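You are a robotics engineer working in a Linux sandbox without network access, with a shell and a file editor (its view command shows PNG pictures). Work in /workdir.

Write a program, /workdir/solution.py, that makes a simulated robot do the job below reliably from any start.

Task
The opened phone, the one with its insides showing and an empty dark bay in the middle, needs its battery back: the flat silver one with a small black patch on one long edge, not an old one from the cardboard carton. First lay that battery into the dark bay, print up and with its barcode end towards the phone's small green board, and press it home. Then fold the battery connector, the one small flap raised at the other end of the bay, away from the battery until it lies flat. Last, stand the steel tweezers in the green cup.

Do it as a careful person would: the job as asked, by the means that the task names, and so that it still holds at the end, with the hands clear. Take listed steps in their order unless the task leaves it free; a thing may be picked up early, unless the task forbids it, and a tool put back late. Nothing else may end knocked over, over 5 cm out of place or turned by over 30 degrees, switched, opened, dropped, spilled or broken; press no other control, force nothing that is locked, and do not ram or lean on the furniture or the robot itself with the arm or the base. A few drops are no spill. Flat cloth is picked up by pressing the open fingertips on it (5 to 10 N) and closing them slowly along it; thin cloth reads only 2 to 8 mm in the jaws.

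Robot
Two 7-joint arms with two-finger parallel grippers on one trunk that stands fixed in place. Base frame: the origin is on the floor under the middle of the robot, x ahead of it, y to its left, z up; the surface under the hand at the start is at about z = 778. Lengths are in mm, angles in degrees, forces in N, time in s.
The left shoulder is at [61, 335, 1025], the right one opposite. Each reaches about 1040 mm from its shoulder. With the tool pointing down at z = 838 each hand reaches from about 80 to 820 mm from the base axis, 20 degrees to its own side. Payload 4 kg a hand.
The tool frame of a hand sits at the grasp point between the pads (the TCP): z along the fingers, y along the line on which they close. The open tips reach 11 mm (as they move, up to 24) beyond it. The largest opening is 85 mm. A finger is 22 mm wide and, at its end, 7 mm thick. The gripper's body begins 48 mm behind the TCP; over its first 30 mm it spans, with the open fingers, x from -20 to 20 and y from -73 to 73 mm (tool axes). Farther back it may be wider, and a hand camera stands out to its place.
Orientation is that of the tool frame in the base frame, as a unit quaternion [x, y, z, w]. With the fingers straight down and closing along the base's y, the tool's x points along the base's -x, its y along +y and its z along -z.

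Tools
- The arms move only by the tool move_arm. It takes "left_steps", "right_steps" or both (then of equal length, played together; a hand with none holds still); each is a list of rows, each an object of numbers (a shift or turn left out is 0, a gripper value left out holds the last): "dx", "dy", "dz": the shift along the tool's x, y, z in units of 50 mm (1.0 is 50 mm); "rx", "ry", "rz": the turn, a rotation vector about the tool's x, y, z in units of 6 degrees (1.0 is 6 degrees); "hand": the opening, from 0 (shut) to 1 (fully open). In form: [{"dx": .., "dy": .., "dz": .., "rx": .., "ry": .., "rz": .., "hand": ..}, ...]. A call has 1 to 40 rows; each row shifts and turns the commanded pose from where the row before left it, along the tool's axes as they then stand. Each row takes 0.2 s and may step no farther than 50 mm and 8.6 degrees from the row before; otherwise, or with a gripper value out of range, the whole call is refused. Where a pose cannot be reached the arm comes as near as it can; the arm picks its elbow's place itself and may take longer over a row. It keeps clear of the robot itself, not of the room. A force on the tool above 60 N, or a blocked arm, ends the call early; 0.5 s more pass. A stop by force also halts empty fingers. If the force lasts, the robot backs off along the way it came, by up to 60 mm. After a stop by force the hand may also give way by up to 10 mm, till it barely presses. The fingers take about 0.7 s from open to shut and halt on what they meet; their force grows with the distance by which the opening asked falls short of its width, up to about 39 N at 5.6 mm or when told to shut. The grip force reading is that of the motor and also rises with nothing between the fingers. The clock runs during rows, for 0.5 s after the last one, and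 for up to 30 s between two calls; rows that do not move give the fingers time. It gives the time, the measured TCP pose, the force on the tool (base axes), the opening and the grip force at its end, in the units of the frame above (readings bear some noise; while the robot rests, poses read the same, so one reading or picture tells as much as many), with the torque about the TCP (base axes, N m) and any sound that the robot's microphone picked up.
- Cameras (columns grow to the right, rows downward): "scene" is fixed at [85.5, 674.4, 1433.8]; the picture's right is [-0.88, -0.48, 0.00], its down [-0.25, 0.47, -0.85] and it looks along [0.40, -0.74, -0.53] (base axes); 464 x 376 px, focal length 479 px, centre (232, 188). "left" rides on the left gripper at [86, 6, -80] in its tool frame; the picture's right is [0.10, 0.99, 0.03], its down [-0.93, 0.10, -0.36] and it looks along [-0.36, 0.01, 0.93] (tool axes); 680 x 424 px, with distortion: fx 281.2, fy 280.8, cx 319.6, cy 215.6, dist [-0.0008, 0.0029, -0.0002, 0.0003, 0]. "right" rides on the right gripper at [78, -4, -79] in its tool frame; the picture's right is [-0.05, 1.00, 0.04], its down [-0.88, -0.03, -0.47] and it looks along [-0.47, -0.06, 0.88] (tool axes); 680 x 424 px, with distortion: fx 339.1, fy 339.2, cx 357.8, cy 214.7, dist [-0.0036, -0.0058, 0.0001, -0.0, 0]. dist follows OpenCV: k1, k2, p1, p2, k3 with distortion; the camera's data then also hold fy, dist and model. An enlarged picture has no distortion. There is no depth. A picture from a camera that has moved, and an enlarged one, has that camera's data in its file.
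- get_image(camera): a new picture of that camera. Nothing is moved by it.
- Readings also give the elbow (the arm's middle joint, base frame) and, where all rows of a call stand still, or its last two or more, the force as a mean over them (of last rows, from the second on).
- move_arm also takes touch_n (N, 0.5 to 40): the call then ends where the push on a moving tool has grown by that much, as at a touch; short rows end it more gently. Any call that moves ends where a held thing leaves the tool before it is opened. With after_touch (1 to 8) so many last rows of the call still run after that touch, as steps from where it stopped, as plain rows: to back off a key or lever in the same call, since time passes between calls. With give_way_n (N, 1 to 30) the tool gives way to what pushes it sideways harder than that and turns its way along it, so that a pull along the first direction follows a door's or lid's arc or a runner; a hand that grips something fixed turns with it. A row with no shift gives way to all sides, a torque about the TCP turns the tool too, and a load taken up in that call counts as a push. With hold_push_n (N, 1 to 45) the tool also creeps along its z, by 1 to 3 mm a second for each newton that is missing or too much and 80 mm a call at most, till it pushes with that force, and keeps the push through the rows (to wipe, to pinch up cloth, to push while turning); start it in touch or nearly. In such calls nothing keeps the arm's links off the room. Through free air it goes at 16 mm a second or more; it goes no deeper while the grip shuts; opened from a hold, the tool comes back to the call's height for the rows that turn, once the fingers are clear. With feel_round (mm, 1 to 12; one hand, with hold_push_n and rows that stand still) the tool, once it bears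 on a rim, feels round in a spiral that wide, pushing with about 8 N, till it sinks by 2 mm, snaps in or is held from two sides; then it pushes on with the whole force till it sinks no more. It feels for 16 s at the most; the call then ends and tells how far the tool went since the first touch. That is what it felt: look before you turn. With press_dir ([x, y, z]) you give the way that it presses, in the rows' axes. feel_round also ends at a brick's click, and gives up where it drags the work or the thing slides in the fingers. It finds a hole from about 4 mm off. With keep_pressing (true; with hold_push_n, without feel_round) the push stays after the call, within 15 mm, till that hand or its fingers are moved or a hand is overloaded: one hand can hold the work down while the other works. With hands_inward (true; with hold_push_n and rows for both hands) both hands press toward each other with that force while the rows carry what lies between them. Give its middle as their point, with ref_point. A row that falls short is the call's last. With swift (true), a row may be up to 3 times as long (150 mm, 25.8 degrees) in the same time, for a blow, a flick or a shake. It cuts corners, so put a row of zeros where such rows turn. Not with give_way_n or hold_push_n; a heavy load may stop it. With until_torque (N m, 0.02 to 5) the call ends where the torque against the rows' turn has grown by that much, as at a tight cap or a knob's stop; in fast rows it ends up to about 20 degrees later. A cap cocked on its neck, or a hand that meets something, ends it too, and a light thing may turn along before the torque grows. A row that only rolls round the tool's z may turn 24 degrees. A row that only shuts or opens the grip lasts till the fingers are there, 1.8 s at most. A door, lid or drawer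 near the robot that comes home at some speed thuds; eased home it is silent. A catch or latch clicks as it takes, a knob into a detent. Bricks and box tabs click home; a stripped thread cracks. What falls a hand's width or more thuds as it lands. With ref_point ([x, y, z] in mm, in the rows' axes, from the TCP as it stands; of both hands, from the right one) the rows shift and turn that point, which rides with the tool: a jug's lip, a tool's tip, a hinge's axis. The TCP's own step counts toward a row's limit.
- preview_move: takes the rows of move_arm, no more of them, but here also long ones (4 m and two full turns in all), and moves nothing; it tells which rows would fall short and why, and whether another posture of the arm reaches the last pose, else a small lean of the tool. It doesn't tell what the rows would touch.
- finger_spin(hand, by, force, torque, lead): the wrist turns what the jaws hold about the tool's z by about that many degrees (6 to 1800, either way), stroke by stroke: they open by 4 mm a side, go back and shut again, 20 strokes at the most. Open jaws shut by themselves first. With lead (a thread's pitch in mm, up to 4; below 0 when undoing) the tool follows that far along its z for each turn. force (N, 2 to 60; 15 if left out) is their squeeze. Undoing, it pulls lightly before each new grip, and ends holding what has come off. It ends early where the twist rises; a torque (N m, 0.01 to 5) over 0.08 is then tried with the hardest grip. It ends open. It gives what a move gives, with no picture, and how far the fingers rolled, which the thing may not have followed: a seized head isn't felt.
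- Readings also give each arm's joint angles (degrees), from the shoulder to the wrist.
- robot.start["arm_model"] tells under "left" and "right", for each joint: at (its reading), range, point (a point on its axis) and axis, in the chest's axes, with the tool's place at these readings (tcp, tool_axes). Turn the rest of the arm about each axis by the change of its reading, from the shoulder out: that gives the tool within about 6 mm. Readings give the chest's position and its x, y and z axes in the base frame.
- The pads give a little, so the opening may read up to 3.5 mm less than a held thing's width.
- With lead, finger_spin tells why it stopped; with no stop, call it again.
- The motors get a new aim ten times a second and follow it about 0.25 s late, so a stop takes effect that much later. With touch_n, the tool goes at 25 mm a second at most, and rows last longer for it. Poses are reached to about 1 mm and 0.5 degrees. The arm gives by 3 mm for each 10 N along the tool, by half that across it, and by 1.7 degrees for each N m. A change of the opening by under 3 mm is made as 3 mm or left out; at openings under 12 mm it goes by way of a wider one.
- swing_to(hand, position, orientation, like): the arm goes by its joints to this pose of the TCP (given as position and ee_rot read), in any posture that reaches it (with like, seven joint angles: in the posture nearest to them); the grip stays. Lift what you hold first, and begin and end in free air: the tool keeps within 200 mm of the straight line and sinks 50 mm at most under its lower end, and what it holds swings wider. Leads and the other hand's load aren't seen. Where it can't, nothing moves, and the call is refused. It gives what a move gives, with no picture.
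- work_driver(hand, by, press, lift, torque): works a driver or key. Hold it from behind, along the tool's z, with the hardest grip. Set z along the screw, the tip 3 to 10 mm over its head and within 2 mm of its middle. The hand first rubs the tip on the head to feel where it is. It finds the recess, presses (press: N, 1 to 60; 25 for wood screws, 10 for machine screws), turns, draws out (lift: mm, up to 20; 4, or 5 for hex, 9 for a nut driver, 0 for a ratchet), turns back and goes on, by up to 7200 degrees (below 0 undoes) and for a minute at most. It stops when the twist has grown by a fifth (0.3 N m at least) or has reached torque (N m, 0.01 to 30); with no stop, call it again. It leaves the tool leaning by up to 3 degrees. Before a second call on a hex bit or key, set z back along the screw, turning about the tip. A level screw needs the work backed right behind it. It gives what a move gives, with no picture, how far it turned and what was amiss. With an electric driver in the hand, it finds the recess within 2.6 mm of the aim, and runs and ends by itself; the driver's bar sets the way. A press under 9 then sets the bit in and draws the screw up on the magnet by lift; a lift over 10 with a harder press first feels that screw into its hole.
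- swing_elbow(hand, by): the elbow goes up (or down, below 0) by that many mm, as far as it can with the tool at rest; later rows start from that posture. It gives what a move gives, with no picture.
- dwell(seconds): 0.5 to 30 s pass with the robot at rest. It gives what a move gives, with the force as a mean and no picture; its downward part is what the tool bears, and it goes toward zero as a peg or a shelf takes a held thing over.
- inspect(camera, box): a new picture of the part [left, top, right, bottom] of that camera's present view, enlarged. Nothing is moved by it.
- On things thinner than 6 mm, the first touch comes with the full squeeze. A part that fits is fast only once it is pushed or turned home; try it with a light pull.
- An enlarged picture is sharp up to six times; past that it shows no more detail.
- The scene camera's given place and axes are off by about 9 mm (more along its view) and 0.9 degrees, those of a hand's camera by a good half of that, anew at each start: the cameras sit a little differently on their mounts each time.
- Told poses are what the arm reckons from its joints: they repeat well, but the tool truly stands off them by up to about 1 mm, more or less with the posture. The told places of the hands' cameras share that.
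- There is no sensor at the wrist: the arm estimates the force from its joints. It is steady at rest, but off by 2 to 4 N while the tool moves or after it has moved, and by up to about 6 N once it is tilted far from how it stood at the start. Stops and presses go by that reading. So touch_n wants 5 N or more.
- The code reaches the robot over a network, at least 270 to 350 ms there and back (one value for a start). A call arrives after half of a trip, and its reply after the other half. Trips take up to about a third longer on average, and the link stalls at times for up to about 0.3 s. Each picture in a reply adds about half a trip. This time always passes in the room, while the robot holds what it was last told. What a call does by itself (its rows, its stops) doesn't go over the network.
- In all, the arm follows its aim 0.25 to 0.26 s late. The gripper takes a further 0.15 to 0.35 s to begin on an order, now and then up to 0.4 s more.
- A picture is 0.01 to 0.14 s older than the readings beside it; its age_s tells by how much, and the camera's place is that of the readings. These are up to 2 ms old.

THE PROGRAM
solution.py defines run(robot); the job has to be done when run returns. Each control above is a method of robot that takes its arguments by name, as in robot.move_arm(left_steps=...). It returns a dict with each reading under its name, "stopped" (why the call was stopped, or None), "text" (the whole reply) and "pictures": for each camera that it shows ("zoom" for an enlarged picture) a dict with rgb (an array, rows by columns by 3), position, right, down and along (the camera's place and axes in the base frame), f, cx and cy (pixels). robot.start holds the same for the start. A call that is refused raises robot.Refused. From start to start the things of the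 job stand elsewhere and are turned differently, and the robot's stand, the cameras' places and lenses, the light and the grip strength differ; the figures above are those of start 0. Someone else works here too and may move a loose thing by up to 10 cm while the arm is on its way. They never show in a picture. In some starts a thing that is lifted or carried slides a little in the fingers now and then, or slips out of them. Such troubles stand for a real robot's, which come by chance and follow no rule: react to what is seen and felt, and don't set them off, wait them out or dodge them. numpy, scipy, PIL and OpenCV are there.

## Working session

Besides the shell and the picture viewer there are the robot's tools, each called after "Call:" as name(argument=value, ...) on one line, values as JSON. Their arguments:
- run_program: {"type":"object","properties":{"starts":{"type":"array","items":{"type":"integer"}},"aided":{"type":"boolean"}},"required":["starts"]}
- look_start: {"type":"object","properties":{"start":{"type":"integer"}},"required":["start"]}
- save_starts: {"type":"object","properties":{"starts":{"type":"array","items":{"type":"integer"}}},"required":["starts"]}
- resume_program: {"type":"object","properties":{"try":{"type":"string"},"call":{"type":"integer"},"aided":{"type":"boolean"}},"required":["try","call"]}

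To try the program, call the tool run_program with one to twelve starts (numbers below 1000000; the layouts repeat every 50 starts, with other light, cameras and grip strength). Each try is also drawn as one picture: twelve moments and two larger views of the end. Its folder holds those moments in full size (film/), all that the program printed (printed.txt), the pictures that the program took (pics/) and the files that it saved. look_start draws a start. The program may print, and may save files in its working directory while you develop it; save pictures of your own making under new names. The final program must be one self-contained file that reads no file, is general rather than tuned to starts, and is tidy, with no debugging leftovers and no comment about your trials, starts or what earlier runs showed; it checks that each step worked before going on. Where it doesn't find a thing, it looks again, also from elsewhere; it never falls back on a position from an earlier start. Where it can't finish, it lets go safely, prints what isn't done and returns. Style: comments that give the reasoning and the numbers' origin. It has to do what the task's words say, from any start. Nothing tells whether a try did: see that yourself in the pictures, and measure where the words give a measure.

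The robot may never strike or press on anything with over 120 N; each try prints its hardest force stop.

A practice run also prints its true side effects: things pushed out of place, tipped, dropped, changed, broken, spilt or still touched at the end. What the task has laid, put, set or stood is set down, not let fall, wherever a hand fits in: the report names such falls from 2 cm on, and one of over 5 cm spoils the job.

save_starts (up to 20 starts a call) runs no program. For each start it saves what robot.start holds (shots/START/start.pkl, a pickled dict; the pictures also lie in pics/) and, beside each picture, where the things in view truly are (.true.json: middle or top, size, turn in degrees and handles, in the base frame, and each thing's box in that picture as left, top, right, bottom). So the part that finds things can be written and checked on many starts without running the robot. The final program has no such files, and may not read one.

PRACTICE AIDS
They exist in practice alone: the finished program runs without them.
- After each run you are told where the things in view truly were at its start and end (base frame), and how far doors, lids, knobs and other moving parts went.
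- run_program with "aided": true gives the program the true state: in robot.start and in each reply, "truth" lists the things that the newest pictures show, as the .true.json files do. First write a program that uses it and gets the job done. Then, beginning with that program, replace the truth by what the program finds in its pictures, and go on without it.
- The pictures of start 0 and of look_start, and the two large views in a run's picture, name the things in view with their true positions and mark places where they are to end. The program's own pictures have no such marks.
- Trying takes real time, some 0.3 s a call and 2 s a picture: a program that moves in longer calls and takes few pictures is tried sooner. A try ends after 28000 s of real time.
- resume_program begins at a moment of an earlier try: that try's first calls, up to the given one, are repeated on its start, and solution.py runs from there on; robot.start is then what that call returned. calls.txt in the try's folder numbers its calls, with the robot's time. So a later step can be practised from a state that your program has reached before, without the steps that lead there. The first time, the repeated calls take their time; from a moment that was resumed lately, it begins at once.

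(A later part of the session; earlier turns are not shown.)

Call:
run_program(starts=[20,21,22,23,24,25,26,27,28,29])

```text
start 20: the program ran to its end; ended at 398 s after 186 calls; force stops 0; side effects: none; picture: runs/025_start20/film.png
truly, at the start (base frame, mm): opened phone middle [451.0, 85.0, 781.0], turned -89.0 degrees; battery connector middle [472.0, 106.0, 789.0], turned to 87.9 degrees (shut 0.0, open 100.0); steel tweezers middle [499.0, -81.0, 782.0], turned 23.0 degrees; green cup middle [938.0, 26.0, 810.0], turned 28.0 degrees; taped camera module middle [423.0, 286.0, 894.0], turned 3.0 degrees; blue sticker middle [375.0, 287.0, 864.0], turned 3.0 degrees; lens sticker strip middle [471.0, 292.0, 858.0], turned 3.0 degrees; green display box middle [522.0, 360.0, 888.0], turned -86.0 degrees; carded battery middle [502.0, 414.0, 939.0], turned -90.0 degrees; soldering iron middle [397.0, -260.0, 848.0], turned -170.0 degrees; pry card middle [425.0, 189.0, 778.0], turned -7.0 degrees; phone volume key middle [412.0, 129.0, 782.0], slid to -0.0 (shut 0.0, open 1.0); main board middle [450.0, 134.0, 782.0], turned -87.0 degrees; green display box middle [522.0, 361.0, 848.0], turned -87.0 degrees; display connector middle [442.0, 111.0, 783.0], turned to -0.0 degrees (shut 0.0, open 100.0); phone power key middle [412.0, 103.0, 782.0], slid to -0.0 (shut 0.0, open 1.0)
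truly, at the end (base frame, mm): opened phone middle [450.0, 86.0, 781.0], turned -89.0 degrees; steel tweezers middle [953.0, 29.0, 835.0], turned -159.0 degrees; green cup middle [938.0, 26.0, 810.0], turned 28.0 degrees; carded battery middle [502.0, 414.0, 939.0], turned -90.0 degrees; thin tape roll middle [653.0, -109.0, 794.0], turned -87.0 degrees; phone middle frame middle [592.0, 27.0, 791.0], turned -90.0 degrees; ribbon cable middle [618.0, -70.0, 780.0], turned -90.0 degrees; clear phone case middle [630.0, -16.0, 785.0], turned -88.0 degrees; charging flex cable middle [623.0, -135.0, 781.0], turned -87.0 degrees; black charger middle [615.0, -161.0, 788.0], turned 13.0 degrees; pink screwdriver swivel cap middle [545.0, -142.0, 785.0], turned to 0.1 degrees (shut 0.0, open 360.0); grey screwdriver swivel cap middle [514.0, -115.0, 787.0], turned to 0.0 degrees (shut 0.0, open 360.0); rubber band middle [533.0, -104.0, 779.0], turned -87.0 degrees; glue tube middle [615.0, -233.0, 815.0], turned 19.0 degrees; metal spudger middle [510.0, -135.0, 779.0], turned -168.0 degrees; pink precision screwdriver middle [487.0, -144.0, 785.0], turned -177.0 degrees
truly, parts that move: battery connector turns from 0 (shut) to 100 (open) degrees: 87.9 at the start, -0 to 87.9 on the way, -0 at the end; phone volume key slides from 0 (shut) to 1 (open) mm: -0 at the start, -0 to -0 on the way, -0 at the end; display connector turns from 0 (shut) to 100 (open) degrees: -0 at the start, -0 to -0 on the way, -0 at the end; phone power key slides from 0 (shut) to 1 (open) mm: -0 at the start, -0 to -0 on the way, -0 at the end; grey screwdriver swivel cap turns from 0 (shut) to 360 (open) degrees: 0 at the start, 0 to 0 on the way, 0 at the end; steel tweezers leg turns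 from 0 (shut) to 5 (open) degrees: -0 at the start, -0 to 5.1 on the way, -0 at the end; pink screwdriver swivel cap turns from 0 (shut) to 360 (open) degrees: 0.1 at the start, 0.1 to 0.1 on the way, 0.1 at the end; sim tray catch slides from 0 (shut) to 1 (open) mm: -0 at the start, -0 to -0 on the way, -0 at the end

start 21: the program ran to its end; ended at 217 s after 124 calls; force stops 0; side effects: none; picture: runs/025_start21/film.png
truly, at the start (base frame, mm): opened phone middle [461.0, 49.0, 783.0], turned -95.0 degrees; battery connector middle [485.0, 66.0, 791.0], turned to 99.0 degrees (shut 0.0, open 100.0); steel tweezers middle [488.0, -118.0, 785.0], turned 13.0 degrees; green cup middle [921.0, -312.0, 812.0], turned -166.0 degrees; soldering iron middle [372.0, -289.0, 851.0], turned -176.0 degrees; old battery middle [459.0, -337.0, 806.0], turned -3.0 degrees; old battery middle [461.0, -342.0, 806.0], turned -3.0 degrees; old battery middle [463.0, -348.0, 806.0], turned -3.0 degrees; old battery middle [459.0, -352.0, 806.0], turned -3.0 degrees; old battery middle [460.0, -358.0, 806.0], turned -3.0 degrees; old battery middle [462.0, -363.0, 806.0], turned -3.0 degrees; glue tube middle [592.0, -286.0, 819.0], turned 13.0 degrees; flat black brush middle [483.0, -246.0, 791.0], turned 18.0 degrees; soldering iron stand middle [406.0, -286.0, 818.0], turned -95.0 degrees; rubber band middle [524.0, -294.0, 787.0], turned -98.0 degrees; rubber band middle [514.0, -271.0, 784.0], turned -93.0 degrees
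truly, at the end (base frame, mm): opened phone middle [461.0, 49.0, 783.0], turned -95.0 degrees; steel tweezers middle [937.0, -315.0, 838.0], turned -176.0 degrees; green cup middle [922.0, -312.0, 812.0], turned -165.0 degrees; phone middle frame middle [597.0, -25.0, 794.0], turned -94.0 degrees; clear phone case middle [629.0, -71.0, 787.0], turned -94.0 degrees; ribbon cable middle [611.0, -123.0, 783.0], turned -96.0 degrees; carded battery middle [545.0, 373.0, 942.0], turned -55.0 degrees; sim tray middle [557.0, -2.0, 783.0], turned -78.0 degrees; thin tape roll middle [645.0, -182.0, 796.0], turned -100.0 degrees; silicone repair mat middle [538.0, -23.0, 780.0], turned -93.0 degrees; phone back cover middle [559.0, 10.0, 782.0], turned -95.0 degrees; rubber band middle [523.0, -148.0, 781.0], turned -93.0 degrees; charging flex cable middle [610.0, -189.0, 784.0], turned -93.0 degrees; grey screwdriver swivel cap middle [503.0, -157.0, 789.0], turned to 0.0 degrees (shut 0.0, open 360.0); pink screwdriver swivel cap middle [531.0, -187.0, 788.0], turned to 0.1 degrees (shut 0.0, open 360.0); black charger middle [599.0, -213.0, 790.0], turned 7.0 degrees
truly, parts that move: battery connector turns from 0 (shut) to 100 (open) degrees: 99 at the start, -0 to 99 on the way, -0 at the end; phone power key slides from 0 (shut) to 1 (open) mm: -0 at the start, -0 to -0 on the way, -0 at the end; display connector turns from 0 (shut) to 100 (open) degrees: -0 at the start, -0 to -0 on the way, -0 at the end; phone volume key slides from 0 (shut) to 1 (open) mm: -0 at the start, -0 to -0 on the way, -0 at the end; steel tweezers leg turns from 0 (shut) to 5 (open) degrees: -0 at the start, -0 to 5.1 on the way, -0 at the end; grey screwdriver swivel cap turns from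 0 (shut) to 360 (open) degrees: 0 at the start, 0 to 0 on the way, 0 at the end; pink screwdriver swivel cap turns from 0 (shut) to 360 (open) degrees: 0.1 at the start, 0.1 to 0.1 on the way, 0.1 at the end

start 22: the program ran to its end; ended at 305 s after 193 calls; force stops 0; side effects: none; picture: runs/025_start22/film.png
truly, at the start (base frame, mm): opened phone middle [399.0, 93.0, 783.0], turned -90.0 degrees; battery connector middle [421.0, 113.0, 791.0], turned to 93.9 degrees (shut 0.0, open 100.0); steel tweezers middle [439.0, -73.0, 784.0], turned 21.0 degrees; green cup middle [828.0, -256.0, 812.0], turned 9.0 degrees; soldering iron middle [341.0, -252.0, 851.0], turned -171.0 degrees; flat black brush middle [448.0, -199.0, 790.0], turned 23.0 degrees; taped camera module middle [375.0, 295.0, 897.0], turned 2.0 degrees; old battery middle [432.0, -291.0, 806.0], turned 2.0 degrees; cleaning toothbrush middle [426.0, -162.0, 789.0], turned 1.0 degrees; old battery middle [435.0, -297.0, 806.0], turned 2.0 degrees; pink precision screwdriver middle [433.0, -137.0, 787.0], turned -178.0 degrees; old battery middle [437.0, -302.0, 806.0], turned 2.0 degrees; grey precision screwdriver middle [407.0, -119.0, 788.0], turned -169.0 degrees; soldering iron stand middle [375.0, -246.0, 817.0], turned -90.0 degrees; scrap circuit board middle [405.0, -209.0, 781.0], turned -88.0 degrees; old battery middle [433.0, -307.0, 806.0], turned 2.0 degrees
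truly, at the end (base frame, mm): opened phone middle [399.0, 93.0, 783.0], turned -90.0 degrees; battery connector middle [421.0, 119.0, 785.0], turned to -0.0 degrees (shut 0.0, open 100.0); steel tweezers middle [439.0, -73.0, 784.0], turned 21.0 degrees; green cup middle [828.0, -256.0, 812.0], turned 9.0 degrees; carded battery middle [465.0, 433.0, 942.0], turned -96.0 degrees; glue tube middle [558.0, -229.0, 818.0], turned 18.0 degrees; lilac cable box middle [576.0, -234.0, 792.0], turned -88.0 degrees; black charger middle [560.0, -155.0, 790.0], turned 12.0 degrees; white charger middle [547.0, -293.0, 813.0], turned 127.0 degrees; thin tape roll middle [598.0, -105.0, 796.0], turned -88.0 degrees; white cable box middle [745.0, -222.0, 814.0], turned -88.0 degrees; charging flex cable middle [568.0, -130.0, 784.0], turned -88.0 degrees; red plastic spudger middle [538.0, -334.0, 813.0], turned -16.0 degrees; old screen middle [566.0, -347.0, 809.0], turned 2.0 degrees; rubber band middle [497.0, -226.0, 785.0], turned -87.0 degrees; rubber band middle [493.0, -242.0, 788.0], turned -93.0 degrees
truly, parts that move: battery connector turns from 0 (shut) to 100 (open) degrees: 93.9 at the start, -0 to 93.9 on the way, -0 at the end; display connector turns from 0 (shut) to 100 (open) degrees: -0 at the start, -0 to -0 on the way, -0 at the end; phone power key slides from 0 (shut) to 1 (open) mm: -0 at the start, -0 to -0 on the way, -0 at the end; steel tweezers leg turns from 0 (shut) to 5 (open) degrees: -0 at the start, -0 to -0 on the way, -0 at the end; phone volume key slides from 0 (shut) to 1 (open) mm: -0 at the start, -0 to -0 on the way, -0 at the end; grey screwdriver swivel cap turns from 0 (shut) to 360 (open) degrees: 0 at the start, 0 to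 0 on the way, 0 at the end; pink screwdriver swivel cap turns from 0 (shut) to 360 (open) degrees: 0.1 at the start, 0.1 to 0.1 on the way, 0.1 at the end
Not done: stand the tweezers in the cup (the green cup was not found).

start 23: the program ran to its end; ended at 182 s after 95 calls; force stops 0; side effects: none; picture: runs/025_start23/film.png
truly, at the start (base frame, mm): opened phone middle [403.0, 64.0, 776.0], turned -94.0 degrees; battery connector middle [427.0, 84.0, 784.0], turned to 85.6 degrees (shut 0.0, open 100.0); steel tweezers middle [443.0, -100.0, 777.0], turned 14.0 degrees; green cup middle [853.0, -220.0, 805.0], turned 41.0 degrees; taped camera module middle [392.0, 267.0, 890.0], turned -2.0 degrees; lens sticker strip middle [441.0, 269.0, 854.0], turned -2.0 degrees; blue sticker middle [344.0, 272.0, 859.0], turned -2.0 degrees; carded battery middle [475.0, 398.0, 935.0], turned -100.0 degrees; green display box middle [497.0, 333.0, 880.0], turned -91.0 degrees; soldering iron middle [323.0, -276.0, 844.0], turned -175.0 degrees; green display box middle [497.0, 333.0, 841.0], turned -91.0 degrees; main board middle [407.0, 113.0, 777.0], turned -92.0 degrees; pry card middle [386.0, 170.0, 773.0], turned -11.0 degrees; screen protector pack middle [505.0, 225.0, 784.0], turned -90.0 degrees; display connector middle [397.0, 91.0, 778.0], turned to -0.0 degrees (shut 0.0, open 100.0); phone volume key middle [368.0, 112.0, 777.0], slid to -0.0 (shut 0.0, open 1.0)
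truly, at the end (base frame, mm): opened phone middle [404.0, 65.0, 776.0], turned -93.0 degrees; steel tweezers middle [868.0, -221.0, 831.0], turned -174.0 degrees; green cup middle [853.0, -220.0, 805.0], turned 42.0 degrees; carded battery middle [475.0, 398.0, 935.0], turned -100.0 degrees; thin tape roll middle [590.0, -146.0, 790.0], turned -92.0 degrees; phone middle frame middle [541.0, -6.0, 787.0], turned -93.0 degrees; clear phone case middle [575.0, -51.0, 780.0], turned -92.0 degrees; ribbon cable middle [558.0, -104.0, 776.0], turned -95.0 degrees; masking tape roll middle [703.0, -9.0, 790.0], turned -97.0 degrees; charging flex cable middle [558.0, -169.0, 777.0], turned -92.0 degrees; black charger middle [548.0, -194.0, 783.0], turned 8.0 degrees; blue phone middle [699.0, 1.0, 774.0], turned -97.0 degrees; sim tray middle [500.0, 17.0, 776.0], turned -77.0 degrees; phone back cover middle [502.0, 28.0, 775.0], turned -93.0 degrees; silicone repair mat middle [482.0, -5.0, 773.0], turned -92.0 degrees; dead circuit board middle [591.0, 74.0, 775.0], turned -92.0 degrees
truly, parts that move: battery connector turns from 0 (shut) to 100 (open) degrees: 85.6 at the start, -0 to 85.6 on the way, -0 at the end; display connector turns from 0 (shut) to 100 (open) degrees: -0 at the start, -0 to -0 on the way, -0 at the end; phone volume key slides from 0 (shut) to 1 (open) mm: -0 at the start, -0 to -0 on the way, -0 at the end; grey screwdriver swivel cap turns from 0 (shut) to 360 (open) degrees: 0 at the start, 0 to 0 on the way, 0 at the end; phone power key slides from 0 (shut) to 1 (open) mm: -0 at the start, -0 to -0 on the way, -0 at the end; steel tweezers leg turns from 0 (shut) to 5 (open) degrees: -0 at the start, -0 to 5.1 on the way, -0 at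 the end; pink screwdriver swivel cap turns from 0 (shut) to 360 (open) degrees: 0.1 at the start, 0.1 to 0.1 on the way, 0.1 at the end

start 24: the program ran to its end; ended at 287 s after 131 calls; force stops 0; side effects: none; picture: runs/025_start24/film.png
truly, at the start (base frame, mm): opened phone middle [431.0, 77.0, 785.0], turned -88.0 degrees; battery connector middle [452.0, 98.0, 793.0], turned to 92.1 degrees (shut 0.0, open 100.0); steel tweezers middle [472.0, -87.0, 786.0], turned 25.0 degrees; green cup middle [901.0, -233.0, 814.0], turned 16.0 degrees; taped camera module middle [402.0, 278.0, 899.0], turned 4.0 degrees; soldering iron middle [380.0, -269.0, 853.0], turned -170.0 degrees; lens sticker strip middle [450.0, 284.0, 862.0], turned 4.0 degrees; blue sticker middle [354.0, 279.0, 868.0], turned 4.0 degrees; green display box middle [500.0, 353.0, 895.0], turned -86.0 degrees; grey precision screwdriver middle [443.0, -135.0, 790.0], turned -167.0 degrees; carded battery middle [496.0, 408.0, 944.0], turned -126.0 degrees; pink precision screwdriver middle [470.0, -152.0, 789.0], turned -177.0 degrees; cleaning toothbrush middle [463.0, -177.0, 791.0], turned 2.0 degrees; grey screwdriver swivel cap middle [496.0, -123.0, 791.0], turned to 0.0 degrees (shut 0.0, open 360.0); flat black brush middle [486.0, -214.0, 792.0], turned 25.0 degrees; steel tweezers leg middle [474.0, -93.0, 786.0], turned to -0.0 degrees (shut 0.0, open 5.0)
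truly, at the end (base frame, mm): opened phone middle [431.0, 77.0, 785.0], turned -88.0 degrees; steel tweezers middle [917.0, -234.0, 840.0], turned -175.0 degrees; green cup middle [901.0, -232.0, 814.0], turned 16.0 degrees; carded battery middle [496.0, 408.0, 944.0], turned -126.0 degrees; thin tape roll middle [635.0, -116.0, 798.0], turned -87.0 degrees; phone middle frame middle [574.0, 19.0, 796.0], turned -88.0 degrees; ribbon cable middle [599.0, -77.0, 785.0], turned -89.0 degrees; clear phone case middle [611.0, -23.0, 789.0], turned -87.0 degrees; charging flex cable middle [605.0, -142.0, 785.0], turned -86.0 degrees; black charger middle [597.0, -167.0, 792.0], turned 14.0 degrees; pink screwdriver swivel cap middle [527.0, -149.0, 789.0], turned to 0.1 degrees (shut 0.0, open 360.0); rubber band middle [515.0, -111.0, 783.0], turned -86.0 degrees; grey screwdriver swivel cap middle [496.0, -123.0, 791.0], turned to 0.0 degrees (shut 0.0, open 360.0); glue tube middle [599.0, -240.0, 821.0], turned 20.0 degrees; sim tray middle [531.0, 38.0, 785.0], turned -71.0 degrees; silicone repair mat middle [516.0, 15.0, 782.0], turned -86.0 degrees
truly, parts that move: battery connector turns from 0 (shut) to 100 (open) degrees: 92.1 at the start, -0 to 92.1 on the way, -0 at the end; grey screwdriver swivel cap turns from 0 (shut) to 360 (open) degrees: 0 at the start, 0 to 0 on the way, 0 at the end; steel tweezers leg turns from 0 (shut) to 5 (open) degrees: -0 at the start, -0 to 5.1 on the way, -0 at the end; pink screwdriver swivel cap turns from 0 (shut) to 360 (open) degrees: 0.1 at the start, 0.1 to 0.1 on the way, 0.1 at the end; phone power key slides from 0 (shut) to 1 (open) mm: -0 at the start, -0 to -0 on the way, -0 at the end; display connector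 turns from 0 (shut) to 100 (open) degrees: -0 at the start, -0 to -0 on the way, -0 at the end; phone volume key slides from 0 (shut) to 1 (open) mm: -0 at the start, -0 to -0 on the way, -0 at the end; sim tray catch slides from 0 (shut) to 1 (open) mm: -0 at the start, -0 to -0 on the way, -0 at the end

start 25: the program ran to its end; ended at 204 s after 105 calls; force stops 0; side effects: none; picture: runs/025_start25/film.png
truly, at the start (base frame, mm): opened phone middle [478.0, 58.0, 792.0], turned -90.0 degrees; battery connector middle [500.0, 77.0, 801.0], turned to 99.3 degrees (shut 0.0, open 100.0); steel tweezers middle [528.0, -106.0, 794.0], turned 16.0 degrees; green cup middle [909.0, -33.0, 822.0], turned 140.0 degrees; soldering iron middle [420.0, -287.0, 860.0], turned -171.0 degrees; taped camera module middle [453.0, 260.0, 906.0], turned 2.0 degrees; blue sticker middle [405.0, 261.0, 876.0], turned 2.0 degrees; lens sticker strip middle [501.0, 265.0, 870.0], turned 2.0 degrees; soldering iron stand middle [455.0, -281.0, 827.0], turned -90.0 degrees; shield cover middle [430.0, -254.0, 787.0], turned -88.0 degrees; grey precision screwdriver middle [486.0, -154.0, 798.0], turned -168.0 degrees; charging port board middle [456.0, -253.0, 787.0], turned -87.0 degrees; scrap circuit board middle [485.0, -244.0, 790.0], turned -88.0 degrees; cleaning toothbrush middle [505.0, -197.0, 798.0], turned 1.0 degrees; green display box middle [553.0, 332.0, 897.0], turned -87.0 degrees; flat black brush middle [527.0, -234.0, 800.0], turned 23.0 degrees
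truly, at the end (base frame, mm): opened phone middle [478.0, 58.0, 792.0], turned -90.0 degrees; steel tweezers middle [923.0, -29.0, 847.0], turned -156.0 degrees; green cup middle [908.0, -33.0, 822.0], turned 140.0 degrees; phone middle frame middle [620.0, -3.0, 803.0], turned -89.0 degrees; carded battery middle [541.0, 400.0, 951.0], turned -117.0 degrees; ribbon cable middle [643.0, -99.0, 792.0], turned -91.0 degrees; clear phone case middle [656.0, -46.0, 796.0], turned -89.0 degrees; grey screwdriver swivel cap middle [539.0, -143.0, 798.0], turned to 0.0 degrees (shut 0.0, open 360.0); thin tape roll middle [690.0, -117.0, 801.0], turned -101.0 degrees; rubber band middle [558.0, -132.0, 790.0], turned -88.0 degrees; sim tray middle [578.0, 17.0, 792.0], turned -73.0 degrees; silicone repair mat middle [561.0, -6.0, 789.0], turned -88.0 degrees; pink screwdriver swivel cap middle [570.0, -170.0, 797.0], turned to 0.1 degrees (shut 0.0, open 360.0); phone back cover middle [579.0, 28.0, 791.0], turned -89.0 degrees; charging flex cable middle [648.0, -165.0, 793.0], turned -88.0 degrees; black charger middle [639.0, -190.0, 799.0], turned 12.0 degrees
truly, parts that move: battery connector turns from 0 (shut) to 100 (open) degrees: 99.3 at the start, -0 to 99.3 on the way, -0 at the end; phone power key slides from 0 (shut) to 1 (open) mm: -0 at the start, -0 to -0 on the way, -0 at the end; display connector turns from 0 (shut) to 100 (open) degrees: -0 at the start, -0 to -0 on the way, -0 at the end; phone volume key slides from 0 (shut) to 1 (open) mm: -0 at the start, -0 to -0 on the way, -0 at the end; steel tweezers leg turns from 0 (shut) to 5 (open) degrees: -0 at the start, -0 to 5.1 on the way, 5.1 at the end; grey screwdriver swivel cap turns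 from 0 (shut) to 360 (open) degrees: 0 at the start, 0 to 0 on the way, 0 at the end; pink screwdriver swivel cap turns from 0 (shut) to 360 (open) degrees: 0.1 at the start, 0.1 to 0.1 on the way, 0.1 at the end

start 26: the program ran to its end; ended at 261 s after 131 calls; force stops 0; side effects: none; picture: runs/025_start26/film.png
truly, at the start (base frame, mm): opened phone middle [424.0, 152.0, 777.0], turned -86.0 degrees; steel tweezers middle [483.0, -9.0, 779.0], turned 20.0 degrees; green cup middle [888.0, 115.0, 806.0], turned 12.0 degrees; taped camera module middle [386.0, 351.0, 891.0], turned 6.0 degrees; blue sticker middle [338.0, 349.0, 861.0], turned 6.0 degrees; lens sticker strip middle [433.0, 360.0, 855.0], turned 6.0 degrees; green display box middle [480.0, 431.0, 885.0], turned -83.0 degrees; carded battery middle [468.0, 498.0, 936.0], turned -70.0 degrees; soldering iron middle [390.0, -196.0, 845.0], turned -167.0 degrees; green display box middle [480.0, 431.0, 845.0], turned -83.0 degrees; pry card middle [393.0, 254.0, 775.0], turned -4.0 degrees; phone volume key middle [383.0, 194.0, 778.0], slid to -0.0 (shut 0.0, open 1.0); main board middle [421.0, 201.0, 778.0], turned -84.0 degrees; display connector middle [414.0, 177.0, 779.0], turned to -0.0 degrees (shut 0.0, open 100.0); screen protector pack middle [503.0, 325.0, 785.0], turned -82.0 degrees; wooden-handled pry stick middle [534.0, 283.0, 779.0], turned 4.0 degrees
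truly, at the end (base frame, mm): opened phone middle [425.0, 152.0, 777.0], turned -86.0 degrees; battery connector middle [445.0, 180.0, 779.0], turned to -0.0 degrees (shut 0.0, open 100.0); steel tweezers middle [903.0, 118.0, 832.0], turned -154.0 degrees; green cup middle [888.0, 115.0, 806.0], turned 13.0 degrees; carded battery middle [468.0, 498.0, 936.0], turned -70.0 degrees; glue tube middle [606.0, -157.0, 812.0], turned 22.0 degrees; thin tape roll middle [637.0, -31.0, 791.0], turned -84.0 degrees; black charger middle [603.0, -84.0, 784.0], turned 16.0 degrees; charging flex cable middle [609.0, -59.0, 778.0], turned -84.0 degrees; pink screwdriver swivel cap middle [532.0, -69.0, 782.0], turned to 0.1 degrees (shut 0.0, open 360.0); lilac cable box middle [624.0, -162.0, 786.0], turned -84.0 degrees; ribbon cable middle [600.0, 6.0, 777.0], turned -87.0 degrees; grey screwdriver swivel cap middle [499.0, -45.0, 783.0], turned to 0.0 degrees (shut 0.0, open 360.0); taped camera module middle [386.0, 351.0, 891.0], turned 6.0 degrees; rubber band middle [517.0, -32.0, 775.0], turned -84.0 degrees; rubber band middle [545.0, -159.0, 780.0], turned -84.0 degrees
truly, parts that move: phone volume key slides from 0 (shut) to 1 (open) mm: -0 at the start, -0 to -0 on the way, -0 at the end; display connector turns from 0 (shut) to 100 (open) degrees: -0 at the start, -0 to -0 on the way, -0 at the end; steel tweezers leg turns from 0 (shut) to 5 (open) degrees: -0 at the start, -0 to 5.1 on the way, -0 at the end; grey screwdriver swivel cap turns from 0 (shut) to 360 (open) degrees: 0 at the start, 0 to 0 on the way, 0 at the end; battery connector turns from 0 (shut) to 100 (open) degrees: 92.1 at the start, -0 to 92.1 on the way, -0 at the end; phone power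 key slides from 0 (shut) to 1 (open) mm: -0 at the start, -0 to -0 on the way, -0 at the end; sim tray catch slides from 0 (shut) to 1 (open) mm: -0 at the start, -0 to -0 on the way, -0 at the end; pink screwdriver swivel cap turns from 0 (shut) to 360 (open) degrees: 0.1 at the start, 0.1 to 0.1 on the way, 0.1 at the end

start 27: the program ran to its end; ended at 215 s after 107 calls; force stops 0; side effects: none; picture: runs/025_start27/film.png
truly, at the start (base frame, mm): opened phone middle [442.0, 49.0, 779.0], turned -94.0 degrees; battery connector middle [466.0, 68.0, 787.0], turned to 92.7 degrees (shut 0.0, open 100.0); steel tweezers middle [475.0, -122.0, 780.0], turned 10.0 degrees; green cup middle [872.0, -57.0, 808.0], turned -3.0 degrees; taped camera module middle [431.0, 252.0, 892.0], turned -2.0 degrees; blue sticker middle [383.0, 256.0, 862.0], turned -2.0 degrees; lens sticker strip middle [480.0, 254.0, 856.0], turned -2.0 degrees; soldering iron middle [362.0, -291.0, 846.0], turned -175.0 degrees; green display box middle [536.0, 318.0, 887.0], turned -91.0 degrees; carded battery middle [529.0, 390.0, 937.0], turned -34.0 degrees; green display box middle [536.0, 318.0, 846.0], turned -91.0 degrees; pry card middle [425.0, 154.0, 776.0], turned -11.0 degrees; flat black brush middle [472.0, -245.0, 786.0], turned 20.0 degrees; soldering iron stand middle [396.0, -287.0, 813.0], turned -93.0 degrees; cleaning toothbrush middle [452.0, -207.0, 785.0], turned -3.0 degrees; grey precision screwdriver middle [436.0, -163.0, 784.0], turned -172.0 degrees
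truly, at the end (base frame, mm): opened phone middle [442.0, 49.0, 779.0], turned -93.0 degrees; steel tweezers middle [888.0, -54.0, 833.0], turned -159.0 degrees; green cup middle [873.0, -57.0, 808.0], turned -3.0 degrees; phone middle frame middle [580.0, -21.0, 789.0], turned -93.0 degrees; clear phone case middle [613.0, -66.0, 783.0], turned -92.0 degrees; carded battery middle [529.0, 390.0, 937.0], turned -34.0 degrees; ribbon cable middle [597.0, -119.0, 778.0], turned -95.0 degrees; thin tape roll middle [646.0, -148.0, 786.0], turned -100.0 degrees; sim tray middle [539.0, 1.0, 778.0], turned -77.0 degrees; phone back cover middle [541.0, 13.0, 777.0], turned -93.0 degrees; silicone repair mat middle [521.0, -21.0, 775.0], turned -92.0 degrees; charging flex cable middle [597.0, -184.0, 779.0], turned -92.0 degrees; masking tape roll middle [742.0, -22.0, 793.0], turned -87.0 degrees; rubber band middle [509.0, -146.0, 777.0], turned -92.0 degrees; grey screwdriver swivel cap middle [489.0, -156.0, 785.0], turned to 0.0 degrees (shut 0.0, open 360.0); black charger middle [587.0, -209.0, 785.0], turned 8.0 degrees
truly, parts that move: battery connector turns from 0 (shut) to 100 (open) degrees: 92.7 at the start, -0 to 92.7 on the way, -0 at the end; phone power key slides from 0 (shut) to 1 (open) mm: -0 at the start, -0 to -0 on the way, -0 at the end; display connector turns from 0 (shut) to 100 (open) degrees: -0 at the start, -0 to -0 on the way, -0 at the end; phone volume key slides from 0 (shut) to 1 (open) mm: -0 at the start, -0 to -0 on the way, -0 at the end; steel tweezers leg turns from 0 (shut) to 5 (open) degrees: -0 at the start, -0 to 5.1 on the way, -0 at the end; grey screwdriver swivel cap turns from 0 (shut) to 360 (open) degrees: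 0 at the start, 0 to 0 on the way, 0 at the end; pink screwdriver swivel cap turns from 0 (shut) to 360 (open) degrees: 0.1 at the start, 0.1 to 0.1 on the way, 0.1 at the end

start 28: the program ran to its end; ended at 207 s after 100 calls; force stops 0; side effects: none; picture: runs/025_start28/film.png
truly, at the start (base frame, mm): opened phone middle [426.0, 106.0, 780.0], turned -92.0 degrees; battery connector middle [449.0, 127.0, 789.0], turned to 86.4 degrees (shut 0.0, open 100.0); steel tweezers middle [464.0, -56.0, 782.0], turned 23.0 degrees; green cup middle [924.0, -141.0, 809.0], turned 45.0 degrees; taped camera module middle [410.0, 309.0, 894.0], turned 0.0 degrees; blue sticker middle [362.0, 312.0, 864.0], turned 0.0 degrees; lens sticker strip middle [458.0, 312.0, 858.0], turned 0.0 degrees; green display box middle [513.0, 377.0, 887.0], turned -89.0 degrees; soldering iron middle [354.0, -236.0, 848.0], turned -173.0 degrees; carded battery middle [511.0, 434.0, 939.0], turned -91.0 degrees; grey precision screwdriver middle [425.0, -106.0, 786.0], turned -171.0 degrees; pink precision screwdriver middle [450.0, -125.0, 784.0], turned 180.0 degrees; grey screwdriver swivel cap middle [478.0, -97.0, 786.0], turned to 0.0 degrees (shut 0.0, open 360.0); cleaning toothbrush middle [442.0, -149.0, 786.0], turned -1.0 degrees; flat black brush middle [463.0, -187.0, 788.0], turned 21.0 degrees; pink screwdriver swivel cap middle [508.0, -125.0, 785.0], turned to 0.1 degrees (shut 0.0, open 360.0)
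truly, at the end (base frame, mm): opened phone middle [426.0, 107.0, 780.0], turned -92.0 degrees; steel tweezers middle [940.0, -141.0, 835.0], turned -172.0 degrees; green cup middle [925.0, -140.0, 809.0], turned 45.0 degrees; carded battery middle [511.0, 434.0, 939.0], turned -91.0 degrees; thin tape roll middle [636.0, -101.0, 789.0], turned -104.0 degrees; ribbon cable middle [585.0, -57.0, 780.0], turned -93.0 degrees; phone middle frame middle [566.0, 39.0, 791.0], turned -91.0 degrees; charging flex cable middle [586.0, -123.0, 781.0], turned -90.0 degrees; black charger middle [577.0, -148.0, 787.0], turned 10.0 degrees; clear phone case middle [600.0, -4.0, 784.0], turned -91.0 degrees; glue tube middle [574.0, -220.0, 815.0], turned 16.0 degrees; pink screwdriver swivel cap middle [508.0, -125.0, 785.0], turned to 0.1 degrees (shut 0.0, open 360.0); rubber band middle [498.0, -86.0, 778.0], turned -90.0 degrees; grey screwdriver swivel cap middle [478.0, -97.0, 786.0], turned to 0.0 degrees (shut 0.0, open 360.0); taped camera module middle [410.0, 309.0, 894.0], turned 0.0 degrees; metal spudger middle [473.0, -116.0, 778.0], turned -171.0 degrees
truly, parts that move: battery connector turns from 0 (shut) to 100 (open) degrees: 86.4 at the start, -0 to 86.4 on the way, -0 at the end; grey screwdriver swivel cap turns from 0 (shut) to 360 (open) degrees: 0 at the start, 0 to 0 on the way, 0 at the end; pink screwdriver swivel cap turns from 0 (shut) to 360 (open) degrees: 0.1 at the start, 0.1 to 0.1 on the way, 0.1 at the end; steel tweezers leg turns from 0 (shut) to 5 (open) degrees: -0 at the start, -0 to 5.1 on the way, -0 at the end; display connector turns from 0 (shut) to 100 (open) degrees: -0 at the start, -0 to -0 on the way, -0 at the end; phone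 power key slides from 0 (shut) to 1 (open) mm: -0 at the start, -0 to -0 on the way, -0 at the end; phone volume key slides from 0 (shut) to 1 (open) mm: -0 at the start, -0 to -0 on the way, -0 at the end

start 29: the program ran to its end; ended at 188 s after 98 calls; force stops 0; side effects: none; picture: runs/025_start29/film.png
truly, at the start (base frame, mm): opened phone middle [409.0, 66.0, 788.0], turned -98.0 degrees; battery connector middle [433.0, 82.0, 796.0], turned to 91.7 degrees (shut 0.0, open 100.0); steel tweezers middle [428.0, -108.0, 789.0], turned 9.0 degrees; green cup middle [825.0, -114.0, 817.0], turned -80.0 degrees; taped camera module middle [415.0, 269.0, 901.0], turned -6.0 degrees; blue sticker middle [368.0, 277.0, 871.0], turned -6.0 degrees; lens sticker strip middle [463.0, 267.0, 865.0], turned -6.0 degrees; green display box middle [524.0, 325.0, 895.0], turned -96.0 degrees; carded battery middle [512.0, 397.0, 946.0], turned -127.0 degrees; soldering iron middle [299.0, -266.0, 855.0], turned -180.0 degrees; glue tube middle [518.0, -276.0, 823.0], turned 10.0 degrees; flat black brush middle [413.0, -230.0, 795.0], turned 15.0 degrees; pink precision screwdriver middle [407.0, -167.0, 792.0], turned 173.0 degrees; cleaning toothbrush middle [396.0, -191.0, 794.0], turned -8.0 degrees; grey screwdriver swivel cap middle [438.0, -142.0, 794.0], turned to 0.0 degrees (shut 0.0, open 360.0); grey precision screwdriver middle [384.0, -145.0, 793.0], turned -177.0 degrees
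truly, at the end (base frame, mm): opened phone middle [409.0, 66.0, 788.0], turned -98.0 degrees; steel tweezers middle [840.0, -113.0, 843.0], turned -175.0 degrees; green cup middle [825.0, -114.0, 817.0], turned -80.0 degrees; carded battery middle [512.0, 397.0, 946.0], turned -127.0 degrees; phone middle frame middle [539.0, -16.0, 799.0], turned -98.0 degrees; clear phone case middle [569.0, -64.0, 792.0], turned -97.0 degrees; thin tape roll middle [576.0, -160.0, 801.0], turned -97.0 degrees; masking tape roll middle [698.0, -30.0, 801.0], turned -96.0 degrees; ribbon cable middle [548.0, -115.0, 787.0], turned -99.0 degrees; blue phone middle [694.0, -20.0, 786.0], turned -96.0 degrees; charging flex cable middle [542.0, -180.0, 788.0], turned -96.0 degrees; sim tray middle [501.0, 10.0, 787.0], turned -81.0 degrees; dead circuit board middle [597.0, 59.0, 787.0], turned -96.0 degrees; phone back cover middle [504.0, 21.0, 786.0], turned -98.0 degrees; silicone repair mat middle [481.0, -10.0, 784.0], turned -96.0 degrees; black charger middle [530.0, -204.0, 794.0], turned 4.0 degrees
truly, parts that move: battery connector turns from 0 (shut) to 100 (open) degrees: 91.7 at the start, -0 to 91.7 on the way, -0 at the end; grey screwdriver swivel cap turns from 0 (shut) to 360 (open) degrees: 0 at the start, 0 to 0 on the way, 0 at the end; pink screwdriver swivel cap turns from 0 (shut) to 360 (open) degrees: 0.1 at the start, 0.1 to 0.1 on the way, 0.1 at the end; display connector turns from 0 (shut) to 100 (open) degrees: -0 at the start, -0 to -0 on the way, -0 at the end; phone power key slides from 0 (shut) to 1 (open) mm: -0 at the start, -0 to -0 on the way, -0 at the end; phone volume key slides from 0 (shut) to 1 (open) mm: -0 at the start, -0 to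 -0 on the way, -0 at the end; steel tweezers leg turns from 0 (shut) to 5 (open) degrees: -0 at the start, -0 to 5.1 on the way, -0 at the end
```

```bash
cd /workdir; ls runs | tail -15; ls runs/025_start22 runs/025_start22/pics | head -120; cat runs/025_start22/printed.txt
```

```text
023_start70016
023_start70017
024_start109
024_start112
024_start117
025_start20
025_start21
025_start22
025_start23
025_start24
025_start25
025_start26
025_start27
025_start28
025_start29
runs/025_start22:
calls.txt
film
film.png
pics
printed.txt
solution.py

runs/025_start22/pics:
000_left.json
000_left.png
000_right.json
000_right.png
000_scene.json
000_scene.png
007_right.json
007_right.png
008_zoom.json
008_zoom.png
009_zoom.json
009_zoom.png
012_zoom.json
012_zoom.png
014_zoom.json
014_zoom.png
017_zoom.json
017_zoom.png
019_zoom.json
019_zoom.png
022_zoom.json
022_zoom.png
024_zoom.json
024_zoom.png
027_zoom.json
027_zoom.png
031_zoom.json
031_zoom.png
032_zoom.json
032_zoom.png
035_zoom.json
035_zoom.png
037_zoom.json
037_zoom.png
048_zoom.json
048_zoom.png
049_zoom.json
049_zoom.png
053_zoom.json
053_zoom.png
054_zoom.json
054_zoom.png
059_zoom.json
059_zoom.png
070_zoom.json
070_zoom.png
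081_zoom.json
081_zoom.png
084_right.json
084_right.png
088_right.json
088_right.png
091_right.json
091_right.png
095_right.json
095_right.png
098_right.json
098_right.png
103_right.json
103_right.png
106_right.json
106_right.png
110_right.json
110_right.png
114_right.json
114_right.png
117_right.json
117_right.png
122_right.json
122_right.png
125_right.json
125_right.png
129_right.json
129_right.png
132_right.json
132_right.png
136_right.json
136_right.png
140_right.json
140_right.png
143_right.json
143_right.png
147_right.json
147_right.png
150_right.json
150_right.png
153_right.json
153_right.png
158_right.json
158_right.png
161_right.json
161_right.png
165_right.json
165_right.png
168_right.json
168_right.png
171_right.json
171_right.png
176_right.json
176_right.png
179_right.json
179_right.png
182_right.json
182_right.png
186_right.json
186_right.png
189_right.json
189_right.png
194_right.json
194_right.png
197_right.json
Not done: stand the tweezers in the cup (the green cup was not found).
```

```bash
cd /workdir; cat dev/p3.py
```

```text
# ------------------------------------------------------------------------------------ seeing the tweezers and the cup

def match_tweezers(view, around, flat, reach, turns, step):
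    """Likely poses of the tweezers, lying flat or on edge, as (score, frame).

    They are sought within reach (x, y) of a frame, at the given turns from it, on a grid of the given step (x, y).
    The score is the share of the worse of their two lines that shows, so one long edge alone does not count.
    """
    # On edge, the legs show as two lines only from 36 mm on. Lines that go on past an end count against a pose.
    box = np.array([-15 if flat else 36, TWEEZERS_LONG + 15, -8, 8])
    cells = plane_grid(box, step)
    x, y = cells[..., 0], cells[..., 1]
    spread = np.interp(x, *(TWEEZERS_FLAT if flat else TWEEZERS_ON_EDGE))
    width = 0.9 if flat else 0.6
    legs = [np.float32(np.maximum(0, 1 - abs(y - side * spread) / width) * np.sign(x * (TWEEZERS_LONG - x)))
            for side in (-1, 1)]
    grid = plane_grid(box + np.repeat(reach, 2) * [-1, 1, -1, 1], step)
    beside = round(1.5 / step[1])
    found = []
    for angle in turns:
        plane = Frame.level(around.place, around.yaw + angle)
        points = plane(grid + UP * 6)  # the mean height of their upper side
        lines = np.log(view.colours(points).mean(-1) + 20)
        if flat:  # a mirroring face may be lighter or darker than the mat, so any step in brightness will do
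            lines = 3 * abs(ndimage.gaussian_filter(lines, (0.5 / step[1], 2 / step[0]), order=(1, 0))) / step[1]
        ridge = lines - np.maximum(np.roll(lines, beside, 0), np.roll(lines, -beside, 0))
        ridge = np.float32(np.clip(ridge / 0.1, 0, 1) * view.shows(points))  # a contrast of 10 % counts in full
        score = np.minimum(*(cv2.matchTemplate(ridge, leg / leg.clip(0).sum(), cv2.TM_CCORR) for leg in legs))
        best = np.unravel_index(score.argmax(), score.shape)
        found.append((score[best], Frame.level(plane(grid[best] - cells[0, 0]), plane.yaw)))
    return best_distinct(found)


def cup_outline(foot, scale=1.0):
    ring = turn(np.outer(np.arange(0, 360, 10), UP))[:, :, 0]
    return foot + scale * np.concatenate([ring * CUP_RADII[0], ring * CUP_RADII[1] + UP * CUP_HEIGHT])


def lime(rgb):
    """Pixels of the cup's strong yellowish green (hue about 85 degrees), with room for a colour cast."""
    hue, saturation, value = cv2.split(cv2.cvtColor(cv2.GaussianBlur(rgb, (0, 0), 0.7), cv2.COLOR_RGB2HSV))
    return (hue > 62) & (hue < 115) & (saturation > 0.42) & (value > 30)


def find_cup(view, bench_z):
    """The middle of the foot of a green patch that has the size and shape of the upright cup, or None.

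    Only the patch's extents in 24 directions are compared, so tweezers in front of the cup do no harm.
    """
    mask = ndimage.binary_opening(lime(view.rgb))
    labels, count = ndimage.label(ndimage.binary_dilation(mask, iterations=max(3, round(view.focal[0] / 80))))
    ways = turn(np.outer(np.arange(0, 360, 15), UP))[:, :2, 0].T
    for label in range(1, count + 1):
        pixels = np.argwhere(mask & (labels == label))[:, ::-1]
        if len(pixels) < 100:
            continue
        extent = (pixels @ ways).max(0) + 0.5
        first = view.on_plane(pixels.mean(0), Frame(UP * (bench_z + CUP_HEIGHT / 2))) + UP * bench_z
        pixel_size = length(first - view.camera.place) / view.focal[0]

        def misses(x):
            drawn = view.pixels(cup_outline(first + [x[0], x[1], 0], 1 + x[2]))
            return np.append(pixel_size * ((drawn @ ways).max(0) - extent), CUP_RADII[1] * x[2])

        fit = least_squares(misses, np.zeros(3), loss="soft_l1")
        if np.mean(abs(fit.fun)) < 2.0 and abs(fit.x[2]) < 0.15:
            return first + [fit.x[0], fit.x[1], 0]
    return None


def cup_is_empty(view, foot):
    """The inside of the cup is smooth, with some 2 % of grain; tweezers in its mouth stand out by 20 % or more."""
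    mouth = plane_grid((-30, 30, -30, 30), 0.5)
    grey = np.log(view.colours(foot + UP * CUP_HEIGHT + mouth).mean(-1) + 20)
    detail = abs(ndimage.gaussian_filter(grey, 1) - ndimage.gaussian_filter(grey, 4))
    return np.percentile(detail[length(mouth) < 20], 95) < 0.08


# ------------------------------------------------------------------------------------------------------ moving a hand

def tip_reach(gap):
    """How far the fingertips lie beyond the TCP. They swing on links 57 mm long: from 12 mm open to 24 mm shut."""
    return np.sqrt(57.15 ** 2 - (gap / 2 - 6.5) ** 2) - 32.5


def pointing_down(place, heading):
    """A tool pose with the fingers down. The heading is the bearing of the tool's x, the side with the camera."""
    return Frame(place, turn(UP * heading) @ FINGERS_DOWN)


class Hand:
    """One arm with its gripper and camera. pose is where the tool is read to be, aim where it was told to go."""

    def __init__(self, robot, side):
        self.robot, self.side = robot, side
        self.mid_heading = 65.0 if side == "right" else -15.0  # the wrist can go half a turn either way from here
        self.mount_error = np.zeros(6)
        self.lens = self.mount = None
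        self.heard = ""
        self.read(robot.dwell(seconds=0.5))
        self.aim = self.pose

    def read(self, reply):
        axes = Rotation.from_quat(reply[self.side + "_ee_rot"]).as_matrix()
        self.pose = Frame(reply[self.side + "_position"], axes)
        self.gap = reply[self.side + "_finger_gap"]
        self.stopped = reply["stopped"]
        self.holds = self.gap > 1.0 and reply[self.side + "_finger_force"] > 6  # empty shut jaws read a force too
        self.heard += "".join(line for line in reply["text"].splitlines() if line.startswith("heard"))

    def lean_and_heading(self, frame):
        """An orientation as the rotation vector that leans the fingers from straight down, and a heading."""
        along = frame.axes[:, 2]
        axis = np.cross(-UP, along)
        lean = axis / max(length(axis), 1e-9) * np.degrees(np.arctan2(length(axis), -along[2]))
        return np.append(lean, wrap(bearing(turn(-lean) @ frame.axes[:, 0]), self.mid_heading))

    def path(self, origin, goal, pace):
        """Poses at most pace mm and 7 degrees apart (a row may turn 8.6), turning the way the wrist has room for."""
        a, b = self.lean_and_heading(origin), self.lean_and_heading(goal)
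        if abs(wrap(b[3] - a[3])) < 20:  # a small correction is not worth a whole turn the other way
            b[3] = wrap(b[3], a[3])
        turning = length(b[:3] - a[:3]) + abs(b[3] - a[3])
        count = int(max(1, np.ceil(length(goal.place - origin.place) / pace), np.ceil(turning / 7.0)))
        frames = []
        for part in np.arange(1, count + 1) / count:
            now = a + part * (b - a)
            frames.append(Frame(origin.place + part * (goal.place - origin.place),
                                turn(now[:3]) @ turn(UP * now[3]) @ FINGERS_DOWN))
        return frames

    def rows(self, frames):
        rows = []
        for before, after in zip([self.aim] + frames, frames):
            values = before.step_to(after) / np.repeat([50.0, 6.0], 3)  # the units of move_arm
            rows.append(dict(zip(("dx", "dy", "dz", "rx", "ry", "rz"), map(float, values))))
        return rows

    def send(self, rows, **options):
        self.read(self.robot.move_arm(**{self.side + "_steps": rows}, **options))

    def move(self, *goals, pace=40.0, gap=None, **options):
        """Go through the goals in straight lines, at pace mm a row. Tells whether the last one was reached."""
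        frames = []
        for goal in goals:
            frames += self.path(frames[-1] if frames else self.aim, goal, pace)
        frames.append(frames[-1])  # a row at rest, since the arm lags and a picture is older than its pose
        for first in range(0, len(frames), 40):
            part = frames[first:first + 40]
            rows = self.rows(part)
            if gap is not None:
                rows[0]["hand"] = gap / MAX_GAP
            origin = self.aim.place
            self.send(rows, **options)
            self.aim = part[-1]
            if self.stopped and "touch_n" in options and len(goals) == 1:  # after a touch the aim stays on the line
                way = (self.aim.place - origin) / max(length(self.aim.place - origin), 1e-9)
                self.aim = Frame(origin + way * ((self.pose.place - origin) @ way), self.aim.axes)
                return False
            if self.stopped or length(self.pose.place - self.aim.place) > 4:
                self.aim = self.pose
                return False
            # Rows are relative, so the aim is only reckoned; drawing it towards the reading keeps it from drifting.
            self.aim = self.aim.nudged(0.3 * self.aim.step_to(self.pose))
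        return True

    def settle(self, goal, within, tries=6):
        """A move ends up to 1 mm off; make damped corrections until the tool is within so many mm sideways."""
        for _ in range(tries):
            step = self.pose.step_to(goal)
            if all(abs(step) < [within, within, 0.8, 1.0, 1.0, 0.8 * within]):
                break
            if not self.move(self.aim.nudged(0.7 * step), pace=3.0):
                break

    def grip(self, gap):
        self.send([{"hand": gap / MAX_GAP}, {"dz": 0.0}])

    def touch(self, distance, force=6.0, pace=1.5):
        """Advance along the fingers and tell whether they met something. 6 N is just over the reading's error."""
        return not self.move(self.aim * Frame([0, 0, distance]), pace=pace, touch_n=force)

    def look(self, points=None):
        """The hand camera's whole picture, or one enlarged round some points, by six times at most."""
        if points is None or self.lens is None:
            self.lens = View(self.robot.get_image(camera=self.side)["pictures"][self.side], self.mount_error)
            self.mount = self.pose.inverse() * self.lens.told
            if points is None:
                return self.lens
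        size = np.array(self.lens.rgb.shape[1::-1])
        pixels = self.lens.pixels(points, (self.pose * self.mount).nudged(self.mount_error)).clip(0, size)
        half = size / 2 * np.clip(max(np.ptp(pixels, axis=0) / size), 1 / 6, 1)
        middle = np.clip((pixels.min(0) + pixels.max(0)) / 2, half, size - half)
        box = [int(round(v)) for v in (*(middle - half), *(middle + half))]
        return View(self.robot.inspect(camera=self.side, box=box)["pictures"]["zoom"], self.mount_error)
```

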